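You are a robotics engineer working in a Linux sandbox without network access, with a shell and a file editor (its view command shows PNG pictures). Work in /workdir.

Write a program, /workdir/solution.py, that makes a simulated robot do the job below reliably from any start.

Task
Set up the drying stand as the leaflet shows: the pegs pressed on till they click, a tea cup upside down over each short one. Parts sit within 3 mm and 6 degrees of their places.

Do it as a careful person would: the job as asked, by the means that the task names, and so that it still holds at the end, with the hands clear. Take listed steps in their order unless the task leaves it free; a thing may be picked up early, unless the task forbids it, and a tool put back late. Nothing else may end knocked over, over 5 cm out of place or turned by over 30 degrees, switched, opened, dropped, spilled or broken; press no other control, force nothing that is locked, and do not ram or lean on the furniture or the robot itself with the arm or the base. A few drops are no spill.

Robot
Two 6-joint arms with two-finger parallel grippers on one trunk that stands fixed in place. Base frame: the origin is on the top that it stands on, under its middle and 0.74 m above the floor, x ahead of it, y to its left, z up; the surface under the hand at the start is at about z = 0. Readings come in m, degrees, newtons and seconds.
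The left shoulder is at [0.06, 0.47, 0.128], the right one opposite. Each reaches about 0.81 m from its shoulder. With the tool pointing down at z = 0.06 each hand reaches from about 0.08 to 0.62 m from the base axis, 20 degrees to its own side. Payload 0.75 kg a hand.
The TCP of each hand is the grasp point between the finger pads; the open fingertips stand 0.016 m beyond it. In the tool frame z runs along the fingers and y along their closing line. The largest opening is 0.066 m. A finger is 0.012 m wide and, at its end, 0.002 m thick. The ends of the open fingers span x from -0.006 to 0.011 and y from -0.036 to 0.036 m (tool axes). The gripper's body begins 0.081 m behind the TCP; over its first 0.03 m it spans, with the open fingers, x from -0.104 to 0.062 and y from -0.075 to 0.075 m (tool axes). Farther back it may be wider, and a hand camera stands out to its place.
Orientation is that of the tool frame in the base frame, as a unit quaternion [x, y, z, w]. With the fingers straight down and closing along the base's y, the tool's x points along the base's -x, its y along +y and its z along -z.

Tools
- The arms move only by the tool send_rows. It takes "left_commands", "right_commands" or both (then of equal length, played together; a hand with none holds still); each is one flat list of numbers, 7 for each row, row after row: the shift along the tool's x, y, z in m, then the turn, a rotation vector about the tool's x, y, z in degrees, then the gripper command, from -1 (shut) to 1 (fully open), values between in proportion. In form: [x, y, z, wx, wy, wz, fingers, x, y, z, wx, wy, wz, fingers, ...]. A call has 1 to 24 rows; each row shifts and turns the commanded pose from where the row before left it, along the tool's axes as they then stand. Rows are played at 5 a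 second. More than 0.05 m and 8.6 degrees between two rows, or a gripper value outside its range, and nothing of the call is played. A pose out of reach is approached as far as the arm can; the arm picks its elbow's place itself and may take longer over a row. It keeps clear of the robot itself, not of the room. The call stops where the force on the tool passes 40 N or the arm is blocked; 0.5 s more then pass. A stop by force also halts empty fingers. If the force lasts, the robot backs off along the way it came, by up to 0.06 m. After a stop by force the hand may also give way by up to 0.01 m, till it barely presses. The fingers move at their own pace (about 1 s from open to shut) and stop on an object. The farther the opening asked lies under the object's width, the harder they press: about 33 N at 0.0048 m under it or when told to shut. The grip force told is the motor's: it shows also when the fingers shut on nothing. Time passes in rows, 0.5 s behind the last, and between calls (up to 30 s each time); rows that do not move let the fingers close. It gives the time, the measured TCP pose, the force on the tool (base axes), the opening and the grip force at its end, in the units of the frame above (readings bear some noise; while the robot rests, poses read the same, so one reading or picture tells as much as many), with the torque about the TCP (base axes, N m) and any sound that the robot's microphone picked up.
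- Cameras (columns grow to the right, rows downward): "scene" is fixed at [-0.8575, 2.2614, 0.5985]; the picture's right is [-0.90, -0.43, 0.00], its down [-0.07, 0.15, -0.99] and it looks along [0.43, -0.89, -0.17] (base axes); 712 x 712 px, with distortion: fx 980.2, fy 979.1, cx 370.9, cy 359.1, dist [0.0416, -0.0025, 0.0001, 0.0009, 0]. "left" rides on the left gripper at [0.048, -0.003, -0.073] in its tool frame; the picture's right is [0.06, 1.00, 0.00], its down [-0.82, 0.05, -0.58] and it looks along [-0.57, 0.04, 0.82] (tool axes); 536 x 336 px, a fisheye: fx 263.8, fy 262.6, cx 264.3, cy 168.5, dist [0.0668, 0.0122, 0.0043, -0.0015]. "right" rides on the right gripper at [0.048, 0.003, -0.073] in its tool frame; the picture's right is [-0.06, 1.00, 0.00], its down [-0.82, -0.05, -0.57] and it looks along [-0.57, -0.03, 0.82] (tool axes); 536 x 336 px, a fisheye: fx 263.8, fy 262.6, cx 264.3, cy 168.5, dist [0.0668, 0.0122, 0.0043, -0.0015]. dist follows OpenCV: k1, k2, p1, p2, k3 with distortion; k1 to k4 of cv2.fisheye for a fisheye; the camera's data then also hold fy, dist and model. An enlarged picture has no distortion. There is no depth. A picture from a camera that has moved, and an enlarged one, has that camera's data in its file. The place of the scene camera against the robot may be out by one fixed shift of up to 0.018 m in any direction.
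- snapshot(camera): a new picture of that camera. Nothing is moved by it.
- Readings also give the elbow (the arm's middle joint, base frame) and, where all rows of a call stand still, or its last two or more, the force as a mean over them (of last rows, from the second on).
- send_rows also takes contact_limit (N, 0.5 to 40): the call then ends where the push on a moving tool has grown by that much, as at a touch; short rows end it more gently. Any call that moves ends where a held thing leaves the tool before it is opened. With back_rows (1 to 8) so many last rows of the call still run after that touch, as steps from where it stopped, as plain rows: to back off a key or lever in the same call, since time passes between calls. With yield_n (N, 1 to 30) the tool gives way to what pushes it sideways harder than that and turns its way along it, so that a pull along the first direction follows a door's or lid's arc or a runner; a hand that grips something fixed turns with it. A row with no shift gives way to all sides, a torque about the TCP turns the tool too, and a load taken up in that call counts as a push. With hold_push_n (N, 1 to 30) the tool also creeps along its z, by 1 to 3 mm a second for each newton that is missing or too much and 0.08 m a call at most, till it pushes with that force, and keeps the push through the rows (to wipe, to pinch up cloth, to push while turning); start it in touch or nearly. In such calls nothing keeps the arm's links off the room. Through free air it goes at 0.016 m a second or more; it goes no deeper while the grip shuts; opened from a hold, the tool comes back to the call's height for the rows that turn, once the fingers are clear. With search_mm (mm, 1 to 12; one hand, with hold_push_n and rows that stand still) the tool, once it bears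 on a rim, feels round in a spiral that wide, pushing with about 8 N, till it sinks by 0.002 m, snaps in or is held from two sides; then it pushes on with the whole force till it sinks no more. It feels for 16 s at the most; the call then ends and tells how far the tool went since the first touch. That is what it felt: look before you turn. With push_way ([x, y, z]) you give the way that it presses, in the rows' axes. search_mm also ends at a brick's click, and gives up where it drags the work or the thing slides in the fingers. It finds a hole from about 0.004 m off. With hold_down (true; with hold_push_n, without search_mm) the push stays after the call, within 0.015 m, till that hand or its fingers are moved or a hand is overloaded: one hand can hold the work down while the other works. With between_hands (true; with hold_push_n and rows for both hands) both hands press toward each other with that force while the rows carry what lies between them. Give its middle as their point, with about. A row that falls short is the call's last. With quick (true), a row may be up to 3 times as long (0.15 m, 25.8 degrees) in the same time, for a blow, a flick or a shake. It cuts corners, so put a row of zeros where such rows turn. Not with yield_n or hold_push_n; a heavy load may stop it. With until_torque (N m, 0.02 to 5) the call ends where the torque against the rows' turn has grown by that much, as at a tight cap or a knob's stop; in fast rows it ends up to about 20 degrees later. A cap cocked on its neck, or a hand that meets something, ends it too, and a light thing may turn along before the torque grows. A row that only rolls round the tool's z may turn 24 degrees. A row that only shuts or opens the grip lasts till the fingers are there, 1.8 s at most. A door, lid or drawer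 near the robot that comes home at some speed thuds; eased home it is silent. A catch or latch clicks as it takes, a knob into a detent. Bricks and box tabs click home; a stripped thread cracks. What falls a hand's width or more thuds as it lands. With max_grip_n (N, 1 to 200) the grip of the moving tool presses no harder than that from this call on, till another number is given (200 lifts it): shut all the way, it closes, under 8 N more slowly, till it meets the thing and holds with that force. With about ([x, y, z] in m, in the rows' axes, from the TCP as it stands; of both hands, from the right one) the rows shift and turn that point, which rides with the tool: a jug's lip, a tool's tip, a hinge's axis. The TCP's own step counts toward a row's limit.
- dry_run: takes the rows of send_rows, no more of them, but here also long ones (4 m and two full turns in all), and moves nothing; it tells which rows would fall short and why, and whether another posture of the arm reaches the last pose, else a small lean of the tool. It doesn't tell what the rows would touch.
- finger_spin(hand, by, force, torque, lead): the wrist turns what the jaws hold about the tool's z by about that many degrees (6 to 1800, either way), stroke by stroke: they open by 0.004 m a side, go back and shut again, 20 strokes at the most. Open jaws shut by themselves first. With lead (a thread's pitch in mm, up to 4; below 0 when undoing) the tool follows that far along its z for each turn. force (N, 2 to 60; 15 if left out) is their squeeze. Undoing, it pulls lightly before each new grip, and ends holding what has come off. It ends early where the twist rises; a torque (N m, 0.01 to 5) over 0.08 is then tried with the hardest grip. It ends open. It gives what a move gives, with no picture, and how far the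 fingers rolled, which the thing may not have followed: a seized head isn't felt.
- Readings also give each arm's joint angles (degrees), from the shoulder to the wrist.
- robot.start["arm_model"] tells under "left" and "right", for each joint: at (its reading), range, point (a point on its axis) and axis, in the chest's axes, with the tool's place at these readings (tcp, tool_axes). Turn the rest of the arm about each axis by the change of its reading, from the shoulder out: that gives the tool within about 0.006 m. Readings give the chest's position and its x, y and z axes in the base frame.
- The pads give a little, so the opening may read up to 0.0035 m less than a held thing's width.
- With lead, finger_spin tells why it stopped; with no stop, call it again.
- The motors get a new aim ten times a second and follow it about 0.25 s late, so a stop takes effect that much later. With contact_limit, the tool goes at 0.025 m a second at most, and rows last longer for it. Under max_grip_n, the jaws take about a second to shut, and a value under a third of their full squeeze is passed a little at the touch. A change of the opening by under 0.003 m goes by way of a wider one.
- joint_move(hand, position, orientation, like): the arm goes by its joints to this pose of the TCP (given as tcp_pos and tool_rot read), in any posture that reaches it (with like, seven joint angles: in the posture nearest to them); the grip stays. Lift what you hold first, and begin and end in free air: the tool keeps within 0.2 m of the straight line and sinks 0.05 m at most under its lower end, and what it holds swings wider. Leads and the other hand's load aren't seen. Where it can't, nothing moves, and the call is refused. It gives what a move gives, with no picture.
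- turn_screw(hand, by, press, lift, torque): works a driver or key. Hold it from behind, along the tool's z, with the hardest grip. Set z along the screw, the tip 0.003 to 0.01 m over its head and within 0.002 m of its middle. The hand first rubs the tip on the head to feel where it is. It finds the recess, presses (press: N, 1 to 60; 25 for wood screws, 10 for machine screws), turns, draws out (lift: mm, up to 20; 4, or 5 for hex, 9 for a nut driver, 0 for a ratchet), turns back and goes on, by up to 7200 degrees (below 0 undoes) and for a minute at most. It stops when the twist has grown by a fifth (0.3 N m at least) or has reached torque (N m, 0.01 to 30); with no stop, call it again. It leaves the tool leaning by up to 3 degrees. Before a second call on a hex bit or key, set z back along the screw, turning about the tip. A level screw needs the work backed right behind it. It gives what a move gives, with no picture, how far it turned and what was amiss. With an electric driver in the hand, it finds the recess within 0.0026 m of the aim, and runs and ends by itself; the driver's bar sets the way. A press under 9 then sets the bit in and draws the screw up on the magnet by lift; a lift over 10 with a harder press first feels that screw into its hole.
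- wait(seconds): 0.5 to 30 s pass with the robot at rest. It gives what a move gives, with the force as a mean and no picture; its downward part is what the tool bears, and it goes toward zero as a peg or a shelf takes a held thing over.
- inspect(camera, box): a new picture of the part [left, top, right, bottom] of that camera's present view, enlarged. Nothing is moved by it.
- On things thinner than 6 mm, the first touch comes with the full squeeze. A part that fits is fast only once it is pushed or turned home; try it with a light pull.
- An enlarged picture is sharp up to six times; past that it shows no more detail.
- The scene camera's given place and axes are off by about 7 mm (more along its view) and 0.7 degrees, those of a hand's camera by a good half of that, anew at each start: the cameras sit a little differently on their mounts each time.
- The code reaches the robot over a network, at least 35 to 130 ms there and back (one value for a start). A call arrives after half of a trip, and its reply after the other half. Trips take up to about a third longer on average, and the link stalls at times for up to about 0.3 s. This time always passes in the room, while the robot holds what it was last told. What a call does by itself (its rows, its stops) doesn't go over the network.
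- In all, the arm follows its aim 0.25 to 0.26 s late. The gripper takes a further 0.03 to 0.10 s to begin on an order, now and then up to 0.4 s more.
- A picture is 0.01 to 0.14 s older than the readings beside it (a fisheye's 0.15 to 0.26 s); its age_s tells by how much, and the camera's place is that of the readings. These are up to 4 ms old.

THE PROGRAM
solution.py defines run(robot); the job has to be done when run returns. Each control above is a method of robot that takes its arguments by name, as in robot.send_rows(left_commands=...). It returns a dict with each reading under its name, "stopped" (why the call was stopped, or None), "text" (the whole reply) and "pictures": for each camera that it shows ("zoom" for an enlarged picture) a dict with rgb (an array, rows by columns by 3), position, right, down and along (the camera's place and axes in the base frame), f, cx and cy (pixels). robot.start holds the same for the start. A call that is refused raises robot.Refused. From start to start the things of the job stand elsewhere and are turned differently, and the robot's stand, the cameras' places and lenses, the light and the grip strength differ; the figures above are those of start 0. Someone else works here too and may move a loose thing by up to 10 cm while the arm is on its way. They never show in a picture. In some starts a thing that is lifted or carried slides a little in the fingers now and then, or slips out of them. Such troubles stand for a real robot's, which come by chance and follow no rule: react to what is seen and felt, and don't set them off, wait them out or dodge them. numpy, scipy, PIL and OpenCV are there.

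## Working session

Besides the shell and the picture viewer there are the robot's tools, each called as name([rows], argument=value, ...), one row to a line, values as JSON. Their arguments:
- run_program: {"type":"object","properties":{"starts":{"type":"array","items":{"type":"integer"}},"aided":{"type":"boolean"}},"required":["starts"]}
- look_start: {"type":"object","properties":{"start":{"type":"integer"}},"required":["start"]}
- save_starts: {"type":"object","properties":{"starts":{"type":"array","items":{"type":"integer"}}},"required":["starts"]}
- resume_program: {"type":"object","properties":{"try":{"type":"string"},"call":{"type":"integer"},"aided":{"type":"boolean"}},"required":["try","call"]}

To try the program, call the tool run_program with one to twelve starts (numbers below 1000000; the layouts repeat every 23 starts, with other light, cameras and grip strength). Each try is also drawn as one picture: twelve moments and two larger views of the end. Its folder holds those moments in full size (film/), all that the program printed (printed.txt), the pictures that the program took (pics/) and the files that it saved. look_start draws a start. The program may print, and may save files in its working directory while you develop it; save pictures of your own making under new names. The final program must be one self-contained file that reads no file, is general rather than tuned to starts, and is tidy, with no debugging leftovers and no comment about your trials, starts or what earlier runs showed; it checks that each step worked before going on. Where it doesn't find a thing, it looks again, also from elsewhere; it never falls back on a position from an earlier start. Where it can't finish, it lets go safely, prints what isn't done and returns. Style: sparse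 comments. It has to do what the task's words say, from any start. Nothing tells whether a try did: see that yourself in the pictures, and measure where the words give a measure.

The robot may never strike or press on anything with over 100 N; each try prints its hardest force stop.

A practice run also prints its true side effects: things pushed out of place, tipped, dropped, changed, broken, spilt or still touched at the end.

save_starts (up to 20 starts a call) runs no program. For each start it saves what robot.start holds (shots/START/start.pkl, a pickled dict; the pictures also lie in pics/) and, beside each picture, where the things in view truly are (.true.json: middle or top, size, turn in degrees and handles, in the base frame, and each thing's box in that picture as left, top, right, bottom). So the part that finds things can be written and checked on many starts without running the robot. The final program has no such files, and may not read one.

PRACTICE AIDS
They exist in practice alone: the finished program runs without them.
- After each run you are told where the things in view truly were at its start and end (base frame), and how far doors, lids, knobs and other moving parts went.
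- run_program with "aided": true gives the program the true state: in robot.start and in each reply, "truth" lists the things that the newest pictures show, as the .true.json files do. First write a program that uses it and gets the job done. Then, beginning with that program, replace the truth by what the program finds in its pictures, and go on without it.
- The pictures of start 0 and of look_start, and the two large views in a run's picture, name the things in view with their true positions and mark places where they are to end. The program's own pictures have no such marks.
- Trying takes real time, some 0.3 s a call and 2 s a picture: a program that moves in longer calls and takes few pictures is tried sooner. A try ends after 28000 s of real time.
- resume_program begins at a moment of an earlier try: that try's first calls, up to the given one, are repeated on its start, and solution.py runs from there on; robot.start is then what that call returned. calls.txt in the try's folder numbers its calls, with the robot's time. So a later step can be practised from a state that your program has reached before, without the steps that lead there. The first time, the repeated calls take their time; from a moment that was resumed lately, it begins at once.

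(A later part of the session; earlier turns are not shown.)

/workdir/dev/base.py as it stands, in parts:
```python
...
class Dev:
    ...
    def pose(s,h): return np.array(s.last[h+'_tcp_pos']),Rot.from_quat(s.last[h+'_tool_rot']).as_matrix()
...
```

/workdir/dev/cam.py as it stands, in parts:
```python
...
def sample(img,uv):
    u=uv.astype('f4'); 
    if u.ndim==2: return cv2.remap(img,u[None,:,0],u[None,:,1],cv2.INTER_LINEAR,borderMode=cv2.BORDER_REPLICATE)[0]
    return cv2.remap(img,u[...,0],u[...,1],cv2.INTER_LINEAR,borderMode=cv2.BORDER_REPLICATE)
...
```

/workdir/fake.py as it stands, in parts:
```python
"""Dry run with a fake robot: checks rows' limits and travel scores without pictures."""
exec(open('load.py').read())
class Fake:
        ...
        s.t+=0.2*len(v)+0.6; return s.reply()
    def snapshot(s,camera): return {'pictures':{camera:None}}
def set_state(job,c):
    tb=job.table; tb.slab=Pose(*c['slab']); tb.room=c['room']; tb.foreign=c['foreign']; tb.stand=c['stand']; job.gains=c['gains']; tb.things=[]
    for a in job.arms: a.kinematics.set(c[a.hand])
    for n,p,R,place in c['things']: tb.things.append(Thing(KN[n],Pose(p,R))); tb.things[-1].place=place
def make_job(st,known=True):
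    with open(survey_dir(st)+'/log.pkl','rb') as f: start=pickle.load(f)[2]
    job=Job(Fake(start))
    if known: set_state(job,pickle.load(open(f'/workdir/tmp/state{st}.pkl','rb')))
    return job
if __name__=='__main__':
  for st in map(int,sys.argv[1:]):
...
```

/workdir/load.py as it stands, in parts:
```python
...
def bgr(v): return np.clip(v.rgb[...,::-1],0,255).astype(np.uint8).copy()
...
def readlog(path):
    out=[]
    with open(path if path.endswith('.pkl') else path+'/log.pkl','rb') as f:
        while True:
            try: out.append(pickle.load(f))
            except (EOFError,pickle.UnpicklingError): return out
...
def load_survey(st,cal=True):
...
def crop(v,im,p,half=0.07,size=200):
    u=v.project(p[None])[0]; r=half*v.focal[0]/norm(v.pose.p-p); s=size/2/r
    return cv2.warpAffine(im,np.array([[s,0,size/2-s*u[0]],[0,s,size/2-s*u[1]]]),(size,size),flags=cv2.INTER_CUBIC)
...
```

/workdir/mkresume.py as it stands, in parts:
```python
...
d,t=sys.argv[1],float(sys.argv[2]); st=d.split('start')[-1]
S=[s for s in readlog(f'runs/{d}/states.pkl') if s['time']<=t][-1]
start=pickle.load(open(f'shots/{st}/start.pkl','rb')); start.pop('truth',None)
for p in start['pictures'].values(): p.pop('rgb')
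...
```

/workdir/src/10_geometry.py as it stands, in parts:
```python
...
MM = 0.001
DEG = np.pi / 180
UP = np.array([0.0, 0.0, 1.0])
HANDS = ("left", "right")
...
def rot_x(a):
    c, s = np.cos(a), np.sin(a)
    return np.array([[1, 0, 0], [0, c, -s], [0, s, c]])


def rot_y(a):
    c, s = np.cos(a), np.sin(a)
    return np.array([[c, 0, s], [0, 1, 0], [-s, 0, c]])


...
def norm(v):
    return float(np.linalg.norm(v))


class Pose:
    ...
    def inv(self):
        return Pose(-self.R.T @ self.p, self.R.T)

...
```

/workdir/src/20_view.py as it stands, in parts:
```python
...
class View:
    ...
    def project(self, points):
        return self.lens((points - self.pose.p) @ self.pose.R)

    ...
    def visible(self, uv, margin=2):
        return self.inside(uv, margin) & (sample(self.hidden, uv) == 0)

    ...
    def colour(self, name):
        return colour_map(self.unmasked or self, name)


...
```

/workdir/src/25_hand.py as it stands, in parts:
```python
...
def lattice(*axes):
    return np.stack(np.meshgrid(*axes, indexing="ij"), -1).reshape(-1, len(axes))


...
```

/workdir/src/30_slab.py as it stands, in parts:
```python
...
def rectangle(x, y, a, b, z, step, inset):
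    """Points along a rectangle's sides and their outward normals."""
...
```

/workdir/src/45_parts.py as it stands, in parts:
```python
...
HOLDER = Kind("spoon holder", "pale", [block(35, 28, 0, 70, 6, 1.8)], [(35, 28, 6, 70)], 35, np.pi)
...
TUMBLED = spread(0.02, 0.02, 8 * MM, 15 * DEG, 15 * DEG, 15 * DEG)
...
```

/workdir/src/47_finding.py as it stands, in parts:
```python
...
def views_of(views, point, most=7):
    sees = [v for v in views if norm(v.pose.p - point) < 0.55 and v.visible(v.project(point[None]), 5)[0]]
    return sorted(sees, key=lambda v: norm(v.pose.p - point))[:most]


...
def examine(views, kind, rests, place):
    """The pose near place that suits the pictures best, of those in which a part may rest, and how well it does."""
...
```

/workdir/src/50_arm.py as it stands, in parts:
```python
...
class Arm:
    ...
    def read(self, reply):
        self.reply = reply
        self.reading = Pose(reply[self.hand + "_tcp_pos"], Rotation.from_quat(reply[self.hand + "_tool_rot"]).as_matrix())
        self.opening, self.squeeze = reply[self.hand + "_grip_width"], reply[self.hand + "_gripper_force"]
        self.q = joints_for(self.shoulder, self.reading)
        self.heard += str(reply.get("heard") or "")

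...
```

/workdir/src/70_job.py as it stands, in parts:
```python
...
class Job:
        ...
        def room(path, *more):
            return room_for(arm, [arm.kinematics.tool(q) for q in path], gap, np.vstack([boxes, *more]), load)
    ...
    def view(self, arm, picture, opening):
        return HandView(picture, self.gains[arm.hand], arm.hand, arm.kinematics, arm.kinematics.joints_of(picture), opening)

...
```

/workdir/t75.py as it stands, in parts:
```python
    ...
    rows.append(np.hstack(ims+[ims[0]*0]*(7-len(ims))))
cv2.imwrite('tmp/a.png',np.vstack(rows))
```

View /workdir/runs/029_start146/film.png

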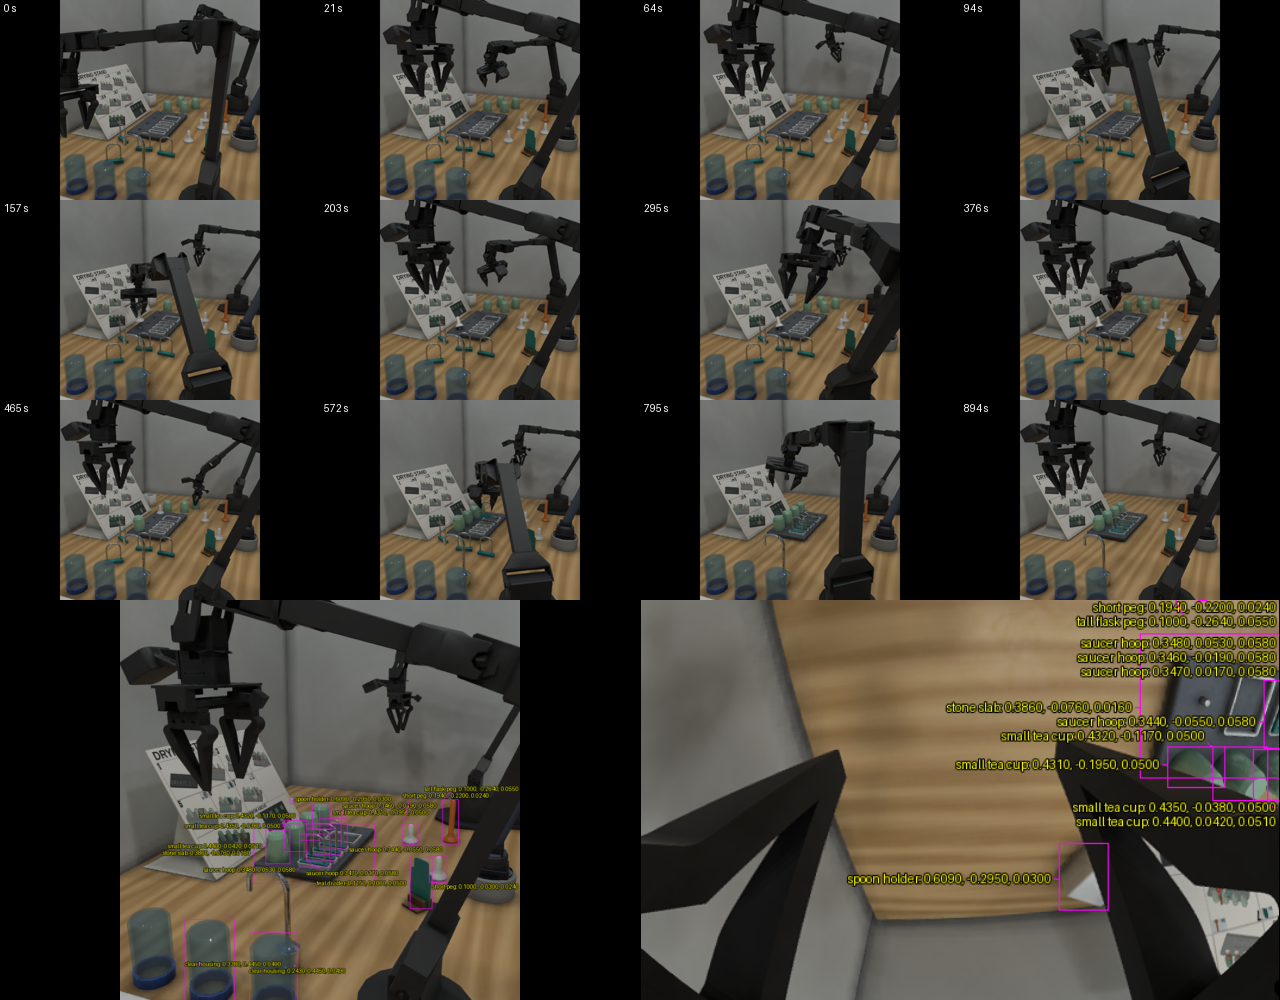

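```bash
cd /workdir; ls runs | tail -4; grep -n "PLAN\|refit cup\|SURVEY" runs/027_start146/trace.txt | cut -c1-420 | head -70
```

```text
027_start145
027_start146
027_start147
029_start146
32: SURVEY [('cup', None, 0.342, -0.323), ('cup', None, 0.396, -0.419), ('cup', None, 0.439, -0.303), ('cup', None, 0.301, -0.413), ('tall ', None, 0.106, -0.263), ('hoop', None, 0.467, 0.14), ('hoop', None, 0.259, 0.185), ('hoop', None, 0.35, 0.18), ('hoop', None, 0.406, 0.299), ('divid', None, 0.115, 0.107), ('spoon', None, 0.581, -0.355), ('short', None, 0.197, -0.115), ('short', None, 0.2, -0.218), ('short', None
33: PLAN short peg left cost 0.2 lean 12 turn 0 [0.215 0.04  0.   ] tilt 0 -> 0 [0.439 0.046 0.02 ] 0 114.9
56: PLAN short peg right cost 0.3 lean -15 turn 0 [ 0.2   -0.218  0.   ] tilt 0 -> 1 [ 0.438 -0.032  0.02 ] 0 73.2
137: refit cup None 7 [ 0.1 -0.2 -0.1 -0.  -0.   6.9] 0.91 893
138: refit cup None 5 [ 0.1  0.2 -0.1 -0.  -0.   6.7] 0.93 656
139: refit cup None 7 [-0.   0.1 -0.1 -0.  -0.   6.1] 0.90 942
140: refit cup None 7 [ -0.2   0.3  -0.1  -0.   -0.  -22.5] 0.93 750
151: SURVEY [('cup', None, 0.342, -0.323), ('cup', None, 0.396, -0.418), ('cup', None, 0.439, -0.303), ('cup', None, 0.301, -0.413), ('tall ', None, 0.106, -0.264), ('hoop', None, 0.467, 0.139), ('hoop', None, 0.259, 0.185), ('hoop', None, 0.35, 0.18), ('hoop', None, 0.406, 0.299), ('divid', None, 0.115, 0.108), ('spoon', None, 0.581, -0.355), ('short', None, 0.197, -0.115), ('short', None, 0.085, -0.101), ('short', 
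152: PLAN short peg right cost 0.3 lean -15 turn 0 [ 0.129 -0.2    0.   ] tilt 0 -> 1 [ 0.438 -0.032  0.02 ] 0 261.3
174: PLAN short peg right cost 0.0 lean 0 turn 0 [ 0.085 -0.101  0.   ] tilt 0 -> 2 [ 0.437 -0.11   0.02 ] 0 349.9
194: PLAN short peg right cost 0.0 lean 0 turn 0 [ 0.197 -0.115  0.   ] tilt 0 -> 3 [ 0.436 -0.188  0.02 ] 0 383.5
215: PLAN cup right cost 2.9 lean -28 turn 0 [ 0.396 -0.418 -0.   ] tilt 0 -> 0 [0.439 0.046 0.02 ] 0 409.1
217: refit cup None 1 [ 1.4 -0.1 -0.   0.   0.  -6.7] 0.65 140
218: refit cup None 1 [ 0.9 -0.5 -0.  -0.   0.   1.9] 1.00 24
219: refit cup None 1 [  0.6  -0.3   0.   -0.    0.  -16. ] 0.85 134
220: refit cup None 1 [ 1.  -0.6  0.  -0.  -0.   2.4] 1.00 19
237: refit cup 0 1 [ 0.3 -0.8 -0.   0.1 -0.   0.3] 0.71 140
240: PLAN cup right cost 0.3 lean 12 turn 0 [ 0.301 -0.413 -0.   ] tilt 0 -> 1 [ 0.438 -0.032  0.02 ] 0 448.3
242: refit cup None 1 [-0.6 -0.5 -0.   0.  -0.  -2.3] 0.96 140
243: refit cup None 1 [-0.8 -0.5 -0.  -0.   0.  11. ] 0.90 68
244: refit cup None 1 [-1.1  0.2  0.   0.   0.  21.9] 0.99 79
269: refit cup 1 1 [ 0.2  0.6 -0.2  0.1 -0.2 -4.7] 0.85 140
272: PLAN cup right cost 0.0 lean 0 turn 0 [ 0.439 -0.303 -0.   ] tilt 0 -> 2 [ 0.437 -0.11   0.02 ] 0 489.8
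274: refit cup None 1 [ 0.   0.4 -0.   0.  -0.  -3. ] 0.75 140
275: refit cup None 1 [ 0.4  0.   0.  -0.  -0.   1.1] 0.77 43
295: refit cup 2 1 [-0.5 -0.4 -0.1  0.3  0.2  2.5] 0.89 140
298: PLAN cup right cost 0.0 lean 0 turn 0 [ 0.342 -0.323 -0.   ] tilt 0 -> 3 [ 0.436 -0.188  0.02 ] 0 519.1
300: refit cup None 1 [-0.1 -0.1 -0.   0.  -0.   9.1] 0.88 140
318: refit cup 3 1 [ 0.3  0.2 -0.1  0.2  0.  -2.3] 0.96 140
321: PLAN hoop left cost 1.1 lean -15 turn 90 [ 0.406  0.299 -0.   ] tilt 0 -> 0 [ 0.348 -0.05   0.02 ] 0 303.2
349: PLAN hoop left cost 0.3 lean -15 turn 90 [ 0.35  0.18 -0.  ] tilt 0 -> 1 [ 0.348 -0.014  0.02 ] 0 587.7
380: PLAN hoop left cost 0.2 lean 12 turn 90 [ 0.259  0.185 -0.   ] tilt 0 -> 2 [0.349 0.022 0.02 ] 0 626.3
400: PLAN hoop left cost 0.0 lean 0 turn 90 [ 0.467  0.139 -0.   ] tilt 0 -> 3 [0.349 0.058 0.02 ] 0 652.9
423: PLAN spoon holder right cost 1.6 lean 0 turn 0 [ 0.581 -0.355 -0.   ] tilt 0 -> 0 [ 0.347 -0.116  0.02 ] 0 554.0
507: refit cup 3 7 [ 0.3 -0.2 -0.4 -0.1 -0.2 -0.8] 0.86 852
508: refit cup 0 7 [-0.   0.  -0.5  0.1  0.  -4.7] 0.92 592
509: refit cup 2 7 [ 0.3 -0.3 -0.1  0.1 -0.2 -0.1] 0.80 656
510: refit cup 1 7 [-0.1  0.3 -0.3  0.1  0.   0.6] 0.79 745
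518: SURVEY [('cup', 3, 0.436, -0.188), ('cup', 0, 0.439, 0.045), ('cup', 2, 0.437, -0.111), ('cup', 1, 0.438, -0.032), ('tall ', None, 0.106, -0.264), ('hoop', 3, 0.347, 0.058), ('hoop', 2, 0.347, 0.021), ('hoop', 1, 0.349, -0.015), ('hoop', 0, 0.347, -0.051), ('divid', None, 0.115, 0.108), ('short', 3, 0.436, -0.188), ('short', 2, 0.437, -0.11), ('short', 0, 0.439, 0.046), ('short', 1, 0.438, -0.032)]
608: refit cup 3 7 [ 0.1 -0.1 -0.1 -0.1 -0.1  1.4] 0.85 833
609: refit cup 0 7 [ 0.1  0.  -0.3  0.  -0.   8.4] 0.92 652
610: refit cup 2 7 [ 0.1 -0.1 -0.2  0.1 -0.2  1.7] 0.82 655
611: refit cup 1 7 [ 0.  -0.  -0.1  0.1 -0.   0.8] 0.74 725
618: SURVEY [('cup', 3, 0.437, -0.189), ('cup', 0, 0.44, 0.045), ('cup', 2, 0.437, -0.111), ('cup', 1, 0.438, -0.032), ('tall ', None, 0.106, -0.264), ('hoop', 3, 0.348, 0.059), ('hoop', 2, 0.347, 0.021), ('hoop', 1, 0.349, -0.015), ('hoop', 0, 0.347, -0.051), ('divid', None, 0.115, 0.108), ('short', 3, 0.436, -0.188), ('short', 2, 0.437, -0.11), ('short', 0, 0.439, 0.046), ('short', 1, 0.438, -0.032)]
694: refit cup 3 7 [ 0.1  0.  -0.2 -0.  -0.2 -0.3] 0.86 853
695: refit cup 0 7 [-0.1  0.   0.2  0.1 -0.1 -7.2] 0.91 618
696: refit cup 2 7 [ 0.1  0.2 -0.   0.  -0.1  0.7] 0.76 665
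697: refit cup 1 7 [-0.  -0.   0.  -0.  -0.1  2.9] 0.79 751
704: SURVEY [('cup', 3, 0.437, -0.189), ('cup', 0, 0.439, 0.045), ('cup', 2, 0.437, -0.111), ('cup', 1, 0.438, -0.032), ('tall ', None, 0.106, -0.264), ('hoop', 3, 0.348, 0.059), ('hoop', 2, 0.347, 0.021), ('hoop', 1, 0.35, -0.014), ('hoop', 0, 0.347, -0.051), ('divid', None, 0.115, 0.108), ('short', 3, 0.436, -0.188), ('short', 2, 0.437, -0.11), ('short', 0, 0.439, 0.046), ('short', 1, 0.438, -0.032)]
794: refit cup 3 7 [ 0.2 -0.  -0.1 -0.  -0.2  0.5] 0.84 837
795: refit cup 0 7 [ 0.2 -0.   0.   0.  -0.1 -2.7] 0.92 659
796: refit cup 2 7 [ 0.1 -0.  -0.   0.  -0.1 -2.2] 0.77 709
797: refit cup 1 7 [ 0.1 -0.   0.  -0.  -0.1 -3.6] 0.74 728
804: SURVEY [('cup', 3, 0.437, -0.189), ('cup', 0, 0.44, 0.045), ('cup', 2, 0.437, -0.111), ('cup', 1, 0.438, -0.032), ('tall ', None, 0.106, -0.264), ('hoop', 3, 0.348, 0.059), ('hoop', 2, 0.348, 0.021), ('hoop', 1, 0.35, -0.015), ('hoop', 0, 0.347, -0.051), ('divid', None, 0.115, 0.108), ('short', 3, 0.436, -0.188), ('short', 2, 0.437, -0.11), ('short', 0, 0.439, 0.046), ('short', 1, 0.438, -0.032)]
880: refit cup 3 7 [-0.1  0.2  0.   0.  -0.1 -0.4] 0.89 853
881: refit cup 0 7 [-0.1 -0.  -0.1 -0.  -0.1  1.5] 0.89 618
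882: refit cup 2 7 [-0.1  0.2  0.1 -0.   0.   1.3] 0.81 722
883: refit cup 1 7 [ 0.1  0.1 -0.  -0.  -0.1  3.3] 0.78 755
890: SURVEY [('cup', 3, 0.437, -0.188), ('cup', 0, 0.44, 0.045), ('cup', 2, 0.437, -0.111), ('cup', 1, 0.439, -0.032), ('tall ', None, 0.106, -0.264), ('hoop', 3, 0.348, 0.059), ('hoop', 2, 0.347, 0.021), ('hoop', 1, 0.35, -0.014), ('hoop', 0, 0.347, -0.051), ('divid', None, 0.115, 0.108), ('short', 3, 0.436, -0.188), ('short', 2, 0.437, -0.11), ('short', 0, 0.439, 0.046), ('short', 1, 0.438, -0.032)]
980: refit cup 3 7 [ 0.1  0.  -0.1  0.  -0.1 -0.6] 0.89 844
981: refit cup 0 7 [ 0.2 -0.1 -0.1 -0.  -0.  -1.9] 0.92 657
982: refit cup 2 7 [ 0.1 -0.  -0.1 -0.  -0.1 -0.3] 0.78 658
983: refit cup 1 7 [ 0.1 -0.1  0.   0.  -0.1 -4.1] 0.73 732
990: SURVEY [('cup', 3, 0.437, -0.188), ('cup', 0, 0.44, 0.045), ('cup', 2, 0.437, -0.111), ('cup', 1, 0.439, -0.032), ('tall ', None, 0.106, -0.264), ('hoop', 3, 0.348, 0.059), ('hoop', 2, 0.348, 0.021), ('hoop', 1, 0.35, -0.015), ('hoop', 0, 0.347, -0.051), ('divid', None, 0.115, 0.108), ('short', 3, 0.436, -0.188), ('short', 2, 0.437, -0.11), ('short', 0, 0.439, 0.046), ('short', 1, 0.438, -0.032)]
991: PLAN tall peg right cost 0.0 lean 0 turn 0 [ 0.106 -0.264 -0.001] tilt 0 -> 0 [ 0.346 -0.192  0.02 ] 0 1315.9
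1032: refit cup 3 5 [ 0.1 -0.2 -0.1  0.  -0.  -1. ] 0.80 670
1033: refit cup 0 5 [-0.5  0.1 -0.   0.1  0.   4.3] 0.93 438
1034: refit cup 2 4 [-0.1 -0.1 -0.1  0.  -0.   2.7] 0.79 400
1035: refit cup 1 5 [-0.2 -0.1  0.  -0.1  0.   2.9] 0.76 417
```

```bash
cd /workdir; export OMP_NUM_THREADS=1 OPENBLAS_NUM_THREADS=1; cat > t76.py <<'E'
exec(open('fake.py').read().split("if __name__")[0])
def resumed(d,st):
    L=readlog(d); start=pickle.load(open(f'shots/{st}/start.pkl','rb')); job=Job(Fake(start)); c=readlog(d+'/states.pkl')[-1]; set_state(job,c)
    V=[job.view(job.arms[HANDS.index(kw['camera'])],r['pictures'][kw['camera']],0.066) for n,kw,r in L if n=='snapshot']
    return job,V
if __name__=='__main__':
    job,V=resumed('runs/029_start146',146); p=np.array([0.614,-0.289,0.03])
    top=np.hstack([np.clip(bgr(v)*1.3,0,255).astype(np.uint8) for v in (V[0],V[2])])
    ims=[crop(v,np.clip(bgr(v)*1.3,0,255).astype(np.uint8),p,0.1,size=268) for v in views_of(V[4:],p,8)]; ims+=[ims[0]*0]*(8-len(ims))
    cv2.imwrite('tmp/a.png',np.vstack([top,np.hstack(ims[:4]),np.hstack(ims[4:])]))
    for st in range(23):
        c=pickle.load(open(f'tmp/state{st}.pkl','rb')); print(st,[p[:2].round(2) for n,p,R,pl in c['things'] if n=='spoon holder'][0],end='; ')
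    print(job.table.room.round(3)); print(job.table.foreign)
E
python t76.py
```

```text
0 [ 0.25 -0.4 ]; 1 [ 0.32 -0.58]; 2 [ 0.2  -0.36]; 3 [ 0.1  -0.29]; 4 [ 0.18 -0.13]; 5 [ 0.24 -0.51]; 6 [ 0.37 -0.48]; 7 [ 0.21 -0.48]; 8 [ 0.58 -0.36]; 9 [ 0.53 -0.51]; 10 [ 0.25 -0.51]; 11 [ 0.22 -0.4 ]; 12 [ 0.17 -0.3 ]; 13 [ 0.24 -0.43]; 14 [ 0.07 -0.22]; 15 [ 0.05 -0.29]; 16 [ 0.56 -0.49]; 17 [ 0.05 -0.25]; 18 [ 0.06 -0.32]; 19 [ 0.17 -0.21]; 20 [ 0.23 -0.6 ]; 21 [ 0.22 -0.36]; 22 [ 0.1  -0.31]; [[ 0.944  0.     0.     0.2    2.     0.     2.     0.   ]
 [ 0.    -0.86   0.     2.     0.2    0.     2.     0.   ]
 [ 0.     0.47   0.     0.168  0.106  0.085  0.025  0.   ]
 [ 0.    -0.47   0.     0.168  0.106  0.085  0.025  0.   ]
 [ 0.06   0.47   0.     0.065  0.065  0.06   0.17   0.   ]
 [ 0.06  -0.47   0.     0.065  0.065  0.06   0.17   0.   ]
 [ 0.     0.     0.     0.058  0.058  0.058  0.045  0.   ]
 [-0.015  0.     0.     0.055  0.04   0.035  0.7    0.   ]
 [ 0.552  0.536  1.571  0.044  0.044  0.     0.115  0.   ]
 [ 0.595 -0.044 -0.     0.073  0.216  0.     0.132  1.815]
 [ 0.741 -0.044 -0.     0.073  0.216  0.     0.265  0.   ]]
[[ 0.103 -0.029  0.785  0.018  0.017  0.015  0.115  0.   ]
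 [ 0.2   -0.218  1.571  0.018  0.016  0.015  0.115  0.   ]
 [ 0.222  0.542  0.588  0.022  0.028  0.015  0.115  0.   ]
 [ 0.22   0.454  0.245  0.013  0.037  0.013  0.115  0.   ]
 [ 0.253  0.466  0.322  0.008  0.035  0.008  0.115  0.   ]
 [ 0.314  0.532  1.571  0.028  0.038  0.015  0.115  0.   ]
 [ 0.402  0.454  1.571  0.018  0.002  0.002  0.115  0.   ]
 [ 0.346  0.514  1.571  0.01   0.006  0.006  0.115  0.   ]
 [ 0.372  0.526  1.571  0.014  0.032  0.014  0.115  0.   ]
 [ 0.372  0.544  1.571  0.016  0.032  0.015  0.115  0.   ]
 [ 0.34   0.572  1.571  0.024  0.064  0.015  0.115  0.   ]
 [ 0.437  0.48   1.249  0.059  0.029  0.015  0.115  0.   ]
 [ 0.442  0.556  0.     0.05   0.04   0.015  0.115  0.   ]
 [ 0.335  0.455  0.322  0.032  0.034  0.015  0.115  0.   ]
 [ 0.54   0.594  1.571  0.002  0.036  0.002  0.115  0.   ]
 [ 0.628 -0.29  -0.     0.048  0.018  0.015  0.265  0.   ]
 [ 0.652  0.544  1.571  0.052  0.044  0.015  0.265  0.   ]
 [ 0.732  0.444 -1.571  0.072  0.     0.     0.265  0.   ]
 [ 0.26   0.364  0.     0.02   0.02   0.02   0.04   0.   ]
 [ 0.293  0.364  0.     0.043  0.013  0.01   0.156  0.   ]]
```

View /workdir/tmp/a.png

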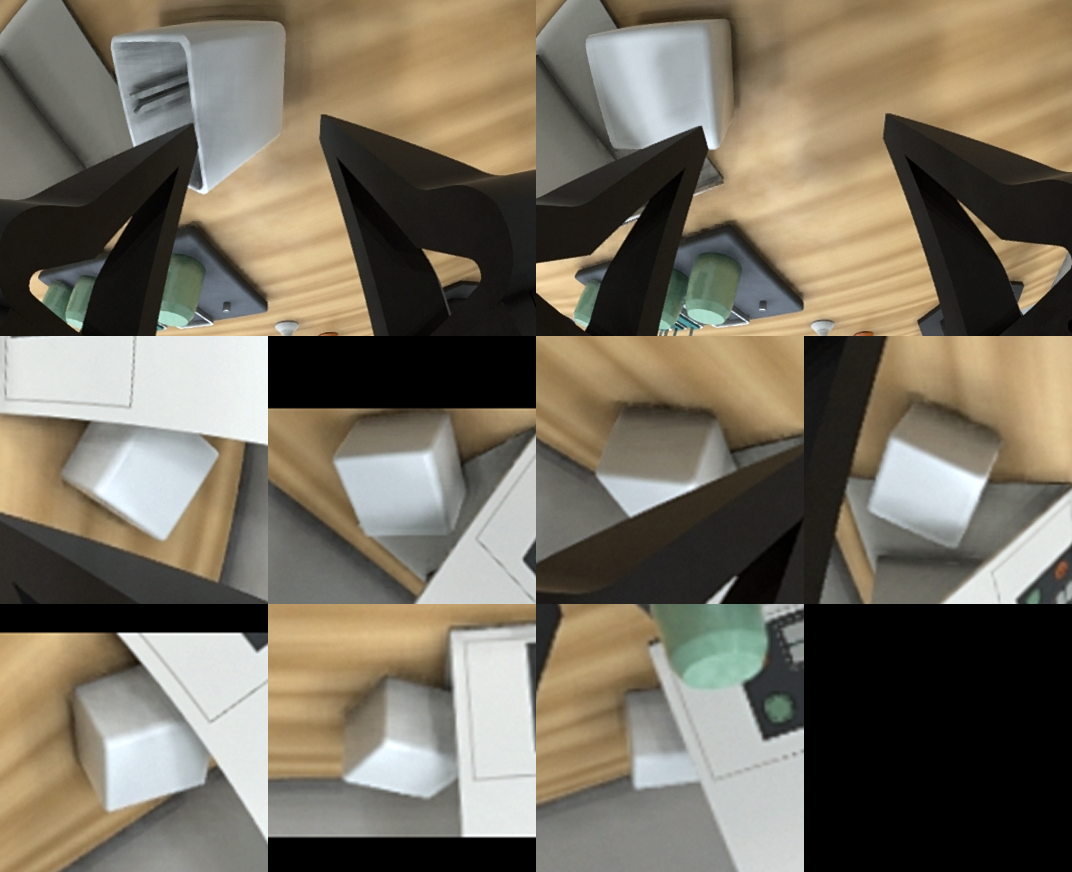

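```bash
cd /workdir; export OMP_NUM_THREADS=1 OPENBLAS_NUM_THREADS=1; cat > t77.py <<'E'
exec(open('t76.py').read().split("if __name__=='__main__':\n    job")[0])
M,MN=rectangle(0,0,0.035,0.028,0.07,0.005,0.011)
def contrasts(view,pose):
    eye=pose.inv()(view.pose.p)-UP*0.07
    uv=view.project(pose(M-MN*np.array([0.5,1.5,2.5,6,8])[:,None,None]*MM))
    g=np.log(sample(view.colour('gray'),uv)); seen=view.visible(uv).all(0)&(eye[2]>0.3*norm(eye))
    return (g[:3].max(0)-g[3:].max(0))[seen]
def flips(P): return [P*Pose(HOLDER.core,rot_y(a*90*DEG))*Pose(-HOLDER.core) for a in range(4)]
def report(tag,V,P):
    V=views_of(V,P(HOLDER.core)); o=str(tag)
    for F in flips(P):
        C=[contrasts(v,F) for v in V]; A=np.concatenate(C)
        o+=' | %.3f (%d) '%(np.median(A) if len(A) else np.nan,len(A))+' '.join('%.0f'%(100*np.median(c)) for c in C if len(c)>12)
    print(o)
if __name__=='__main__':
    for st in range(23):
        arms,K,V,gains,slab,L=load_survey(st)
        c=pickle.load(open(f'tmp/state{st}.pkl','rb')); report(st,V,[Pose(p,R) for n,p,R,pl in c['things'] if n=='spoon holder'][0])
E
python t77.py
```

```text
0 | 0.495 (146) 35 5 48 54 | nan (0)  | nan (0)  | -0.135 (25) -14
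1 | 0.450 (182) 68 56 34 23 12 | -0.079 (76) -8 -8 | nan (0)  | nan (0) 
2 | 0.370 (222) 47 -2 46 7 49 60 24 | -0.140 (76) -15 -14 | nan (0)  | 0.109 (48) 8
3 | 0.283 (108) 23 54 30 | -0.122 (76) -16 -10 | nan (0)  | nan (0) 
4 | 0.333 (234) 60 35 48 39 17 15 12 | -0.134 (49) -12 | nan (0)  | 0.007 (76) 1 1
5 | 0.325 (174) 53 39 14 42 20 -1 | -0.045 (71) -15 0 -4 | nan (0)  | nan (0) 
6 | 0.202 (135) 37 14 34 14 | nan (0)  | nan (0)  | nan (0) 
7 | 0.454 (168) 32 64 42 17 57 | -0.036 (58) 0 -8 | nan (0)  | nan (0) 
8 | 0.288 (105) 5 56 35 | -0.162 (72) -18 -11 | nan (0)  | nan (0) 
9 | 0.325 (174) 43 8 32 45 6 | -0.108 (152) -8 -12 -12 -6 | nan (0)  | nan (0) 
10 | 0.383 (166) 54 41 6 27 1 | -0.077 (38) -8 | nan (0)  | nan (0) 
11 | 0.470 (192) 39 61 19 48 61 12 | -0.130 (127) -14 -22 -4 -3 | nan (0)  | nan (0) 
12 | 0.378 (126) 32 56 21 66 | -0.072 (38) -7 | nan (0)  | nan (0) 
13 | 0.432 (131) 50 53 43 5 | 0.047 (58) 4 5 | nan (0)  | nan (0) 
14 | 0.159 (75) 15 16 16 | -0.080 (93) -5 -8 -12 | nan (0)  | nan (0) 
15 | 0.273 (89) 18 29 29 | nan (0)  | nan (0)  | 0.127 (38) 13
16 | 0.392 (166) 62 21 62 22 -2 | nan (0)  | nan (0)  | 0.070 (109) 6 9 6
17 | 0.256 (102) 30 22 25 32 | -0.150 (83) -18 -2 -16 | nan (0)  | nan (0) 
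18 | 0.302 (69) 60 19 | -0.133 (62) -11 -14 | nan (0)  | nan (0) 
19 | 0.343 (197) 53 60 39 38 41 16 7 | -0.091 (96) -7 -12 -11 | nan (0)  | nan (0) 
20 | 0.404 (171) 60 27 56 29 4 | -0.066 (110) -11 -8 -4 | nan (0)  | nan (0) 
21 | 0.471 (222) 74 33 26 36 59 58 15 | -0.093 (69) -9 -11 | nan (0)  | 0.180 (60) 32 9
22 | 0.411 (113) 32 54 33 47 | -0.066 (38) -7 | nan (0)  | nan (0) 
```

```bash
cd /workdir; export OMP_NUM_THREADS=1 OPENBLAS_NUM_THREADS=1; cat > t78.py <<'E'
exec(open('t77.py').read().split("if __name__=='__main__':\n    for st")[0])
G=lattice(np.arange(-30,31,3),np.arange(-24,25,3),[70]).reshape(21,17,3)*MM
def rough(view,pose):
    eye=pose.inv()(view.pose.p)-UP*0.07
    uv=view.project(pose(G)); g=np.log(sample(view.colour('gray'),uv))
    seen=cv2.erode(view.visible(uv).astype('u1'),np.ones((3,3)),borderValue=0)*(eye[2]>0.3*norm(eye))
    return np.abs(cv2.Laplacian(g,-1))[seen>0]
def report(tag,V,P):
    V=views_of(V,P(HOLDER.core)); o=str(tag)
    for F in flips(P):
        C=[rough(v,F) for v in V]; A=np.concatenate(C)
        o+=' | %.0f/%.0f (%d) '%(1e3*np.median(A),1e3*np.percentile(A,80),len(A)) if len(A) else ' | -'
        o+=' '.join('%.0f'%(1000*np.percentile(c,80)) for c in C if len(c)>80)
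    print(o)
if __name__=='__main__':
    for st in range(23):
        arms,K,V,gains,slab,L=load_survey(st)
        c=pickle.load(open(f'tmp/state{st}.pkl','rb')); report(st,V,[Pose(p,R) for n,p,R,pl in c['things'] if n=='spoon holder'][0])
    job,V=resumed('runs/029_start146',146); V=V[4:]; p=np.array([0.614,-0.289,0.03])
    rest=Pose(UP*0.028,rot_x(90*DEG))*Pose(-HOLDER.core)
    q,P=examine(views_of(V,p),HOLDER,[(rest,TUMBLED)],p[:2]); print(q,P(HOLDER.core),P.tilt/DEG); report(146,V,P); print([F.R[:,2].round(1) for F in flips(P)])
E
python t78.py
```

```text
0 | 112/341 (1103) 274 462 287 397 | - | - | 16/36 (225) 36
1 | 76/219 (1363) 311 381 163 176 108 | 14/35 (570) 36 35 | - | -
2 | 90/299 (1849) 394 399 272 344 294 375 60 | 10/26 (570) 28 22 | - | 15/37 (325) 34
3 | 56/211 (798) 435 168 570 79 | 11/31 (570) 32 27 | - | -
4 | 86/257 (1760) 394 315 215 358 299 82 143 | 12/33 (315) 31 | - | 15/32 (570) 33 30
5 | 76/207 (1360) 406 180 152 237 104 205 | 13/33 (463) 35 30 | - | -
6 | 52/151 (1039) 203 180 167 70 | - | - | -
7 | 80/237 (1294) 193 309 227 259 105 | 15/37 (412) 37 41 | - | -
8 | 97/346 (836) 455 481 104 | 11/32 (563) 41 27 | - | -
9 | 56/189 (1364) 252 147 287 163 86 | 9/22 (1140) 21 24 20 21 | - | -
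10 | 89/222 (1285) 315 241 175 225 176 | 16/31 (285) 31 | - | -
11 | 75/242 (1428) 187 333 242 116 381 69 | 13/33 (943) 29 38 29 28 | - | -
12 | 77/256 (992) 505 119 122 343 | 13/33 (285) 33 | - | -
13 | 98/260 (950) 242 346 77 235 | 19/36 (457) 35 37 | - | -
14 | 71/209 (530) 204 268 | 12/30 (726) 30 29 28 | - | -
15 | 88/240 (677) 190 278 260 | - | - | 14/33 (285) 33
16 | 60/163 (1358) 281 106 176 154 160 | - | - | 14/32 (855) 36 35 29
17 | 74/244 (740) 152 166 335 | 17/49 (649) 42 64 47 | - | -
18 | 56/200 (569) 389 68 | 14/35 (492) 31 39 | - | -
19 | 50/136 (1454) 65 306 167 101 305 48 88 | 10/25 (707) 22 32 25 | - | -
20 | 78/232 (1358) 319 246 339 150 145 | 13/33 (849) 35 31 34 | - | -
21 | 91/356 (1691) 362 493 387 227 344 409 214 | 14/29 (570) 29 28 | - | 17/44 (475) 54 39
22 | 81/257 (807) 361 80 380 | 12/30 (285) 30 | - | -
0.393466065631585 [ 0.617 -0.285  0.032] 91.55152606333105
146 | - | - | 32/93 (1140) 113 96 80 91 | 15/39 (855) 35 44 35
[array([ 0.9, -0.5, -0. ]), array([0.5, 0.9, 0. ]), array([-0.9,  0.5,  0. ]), array([-0.5, -0.9, -0. ])]
```

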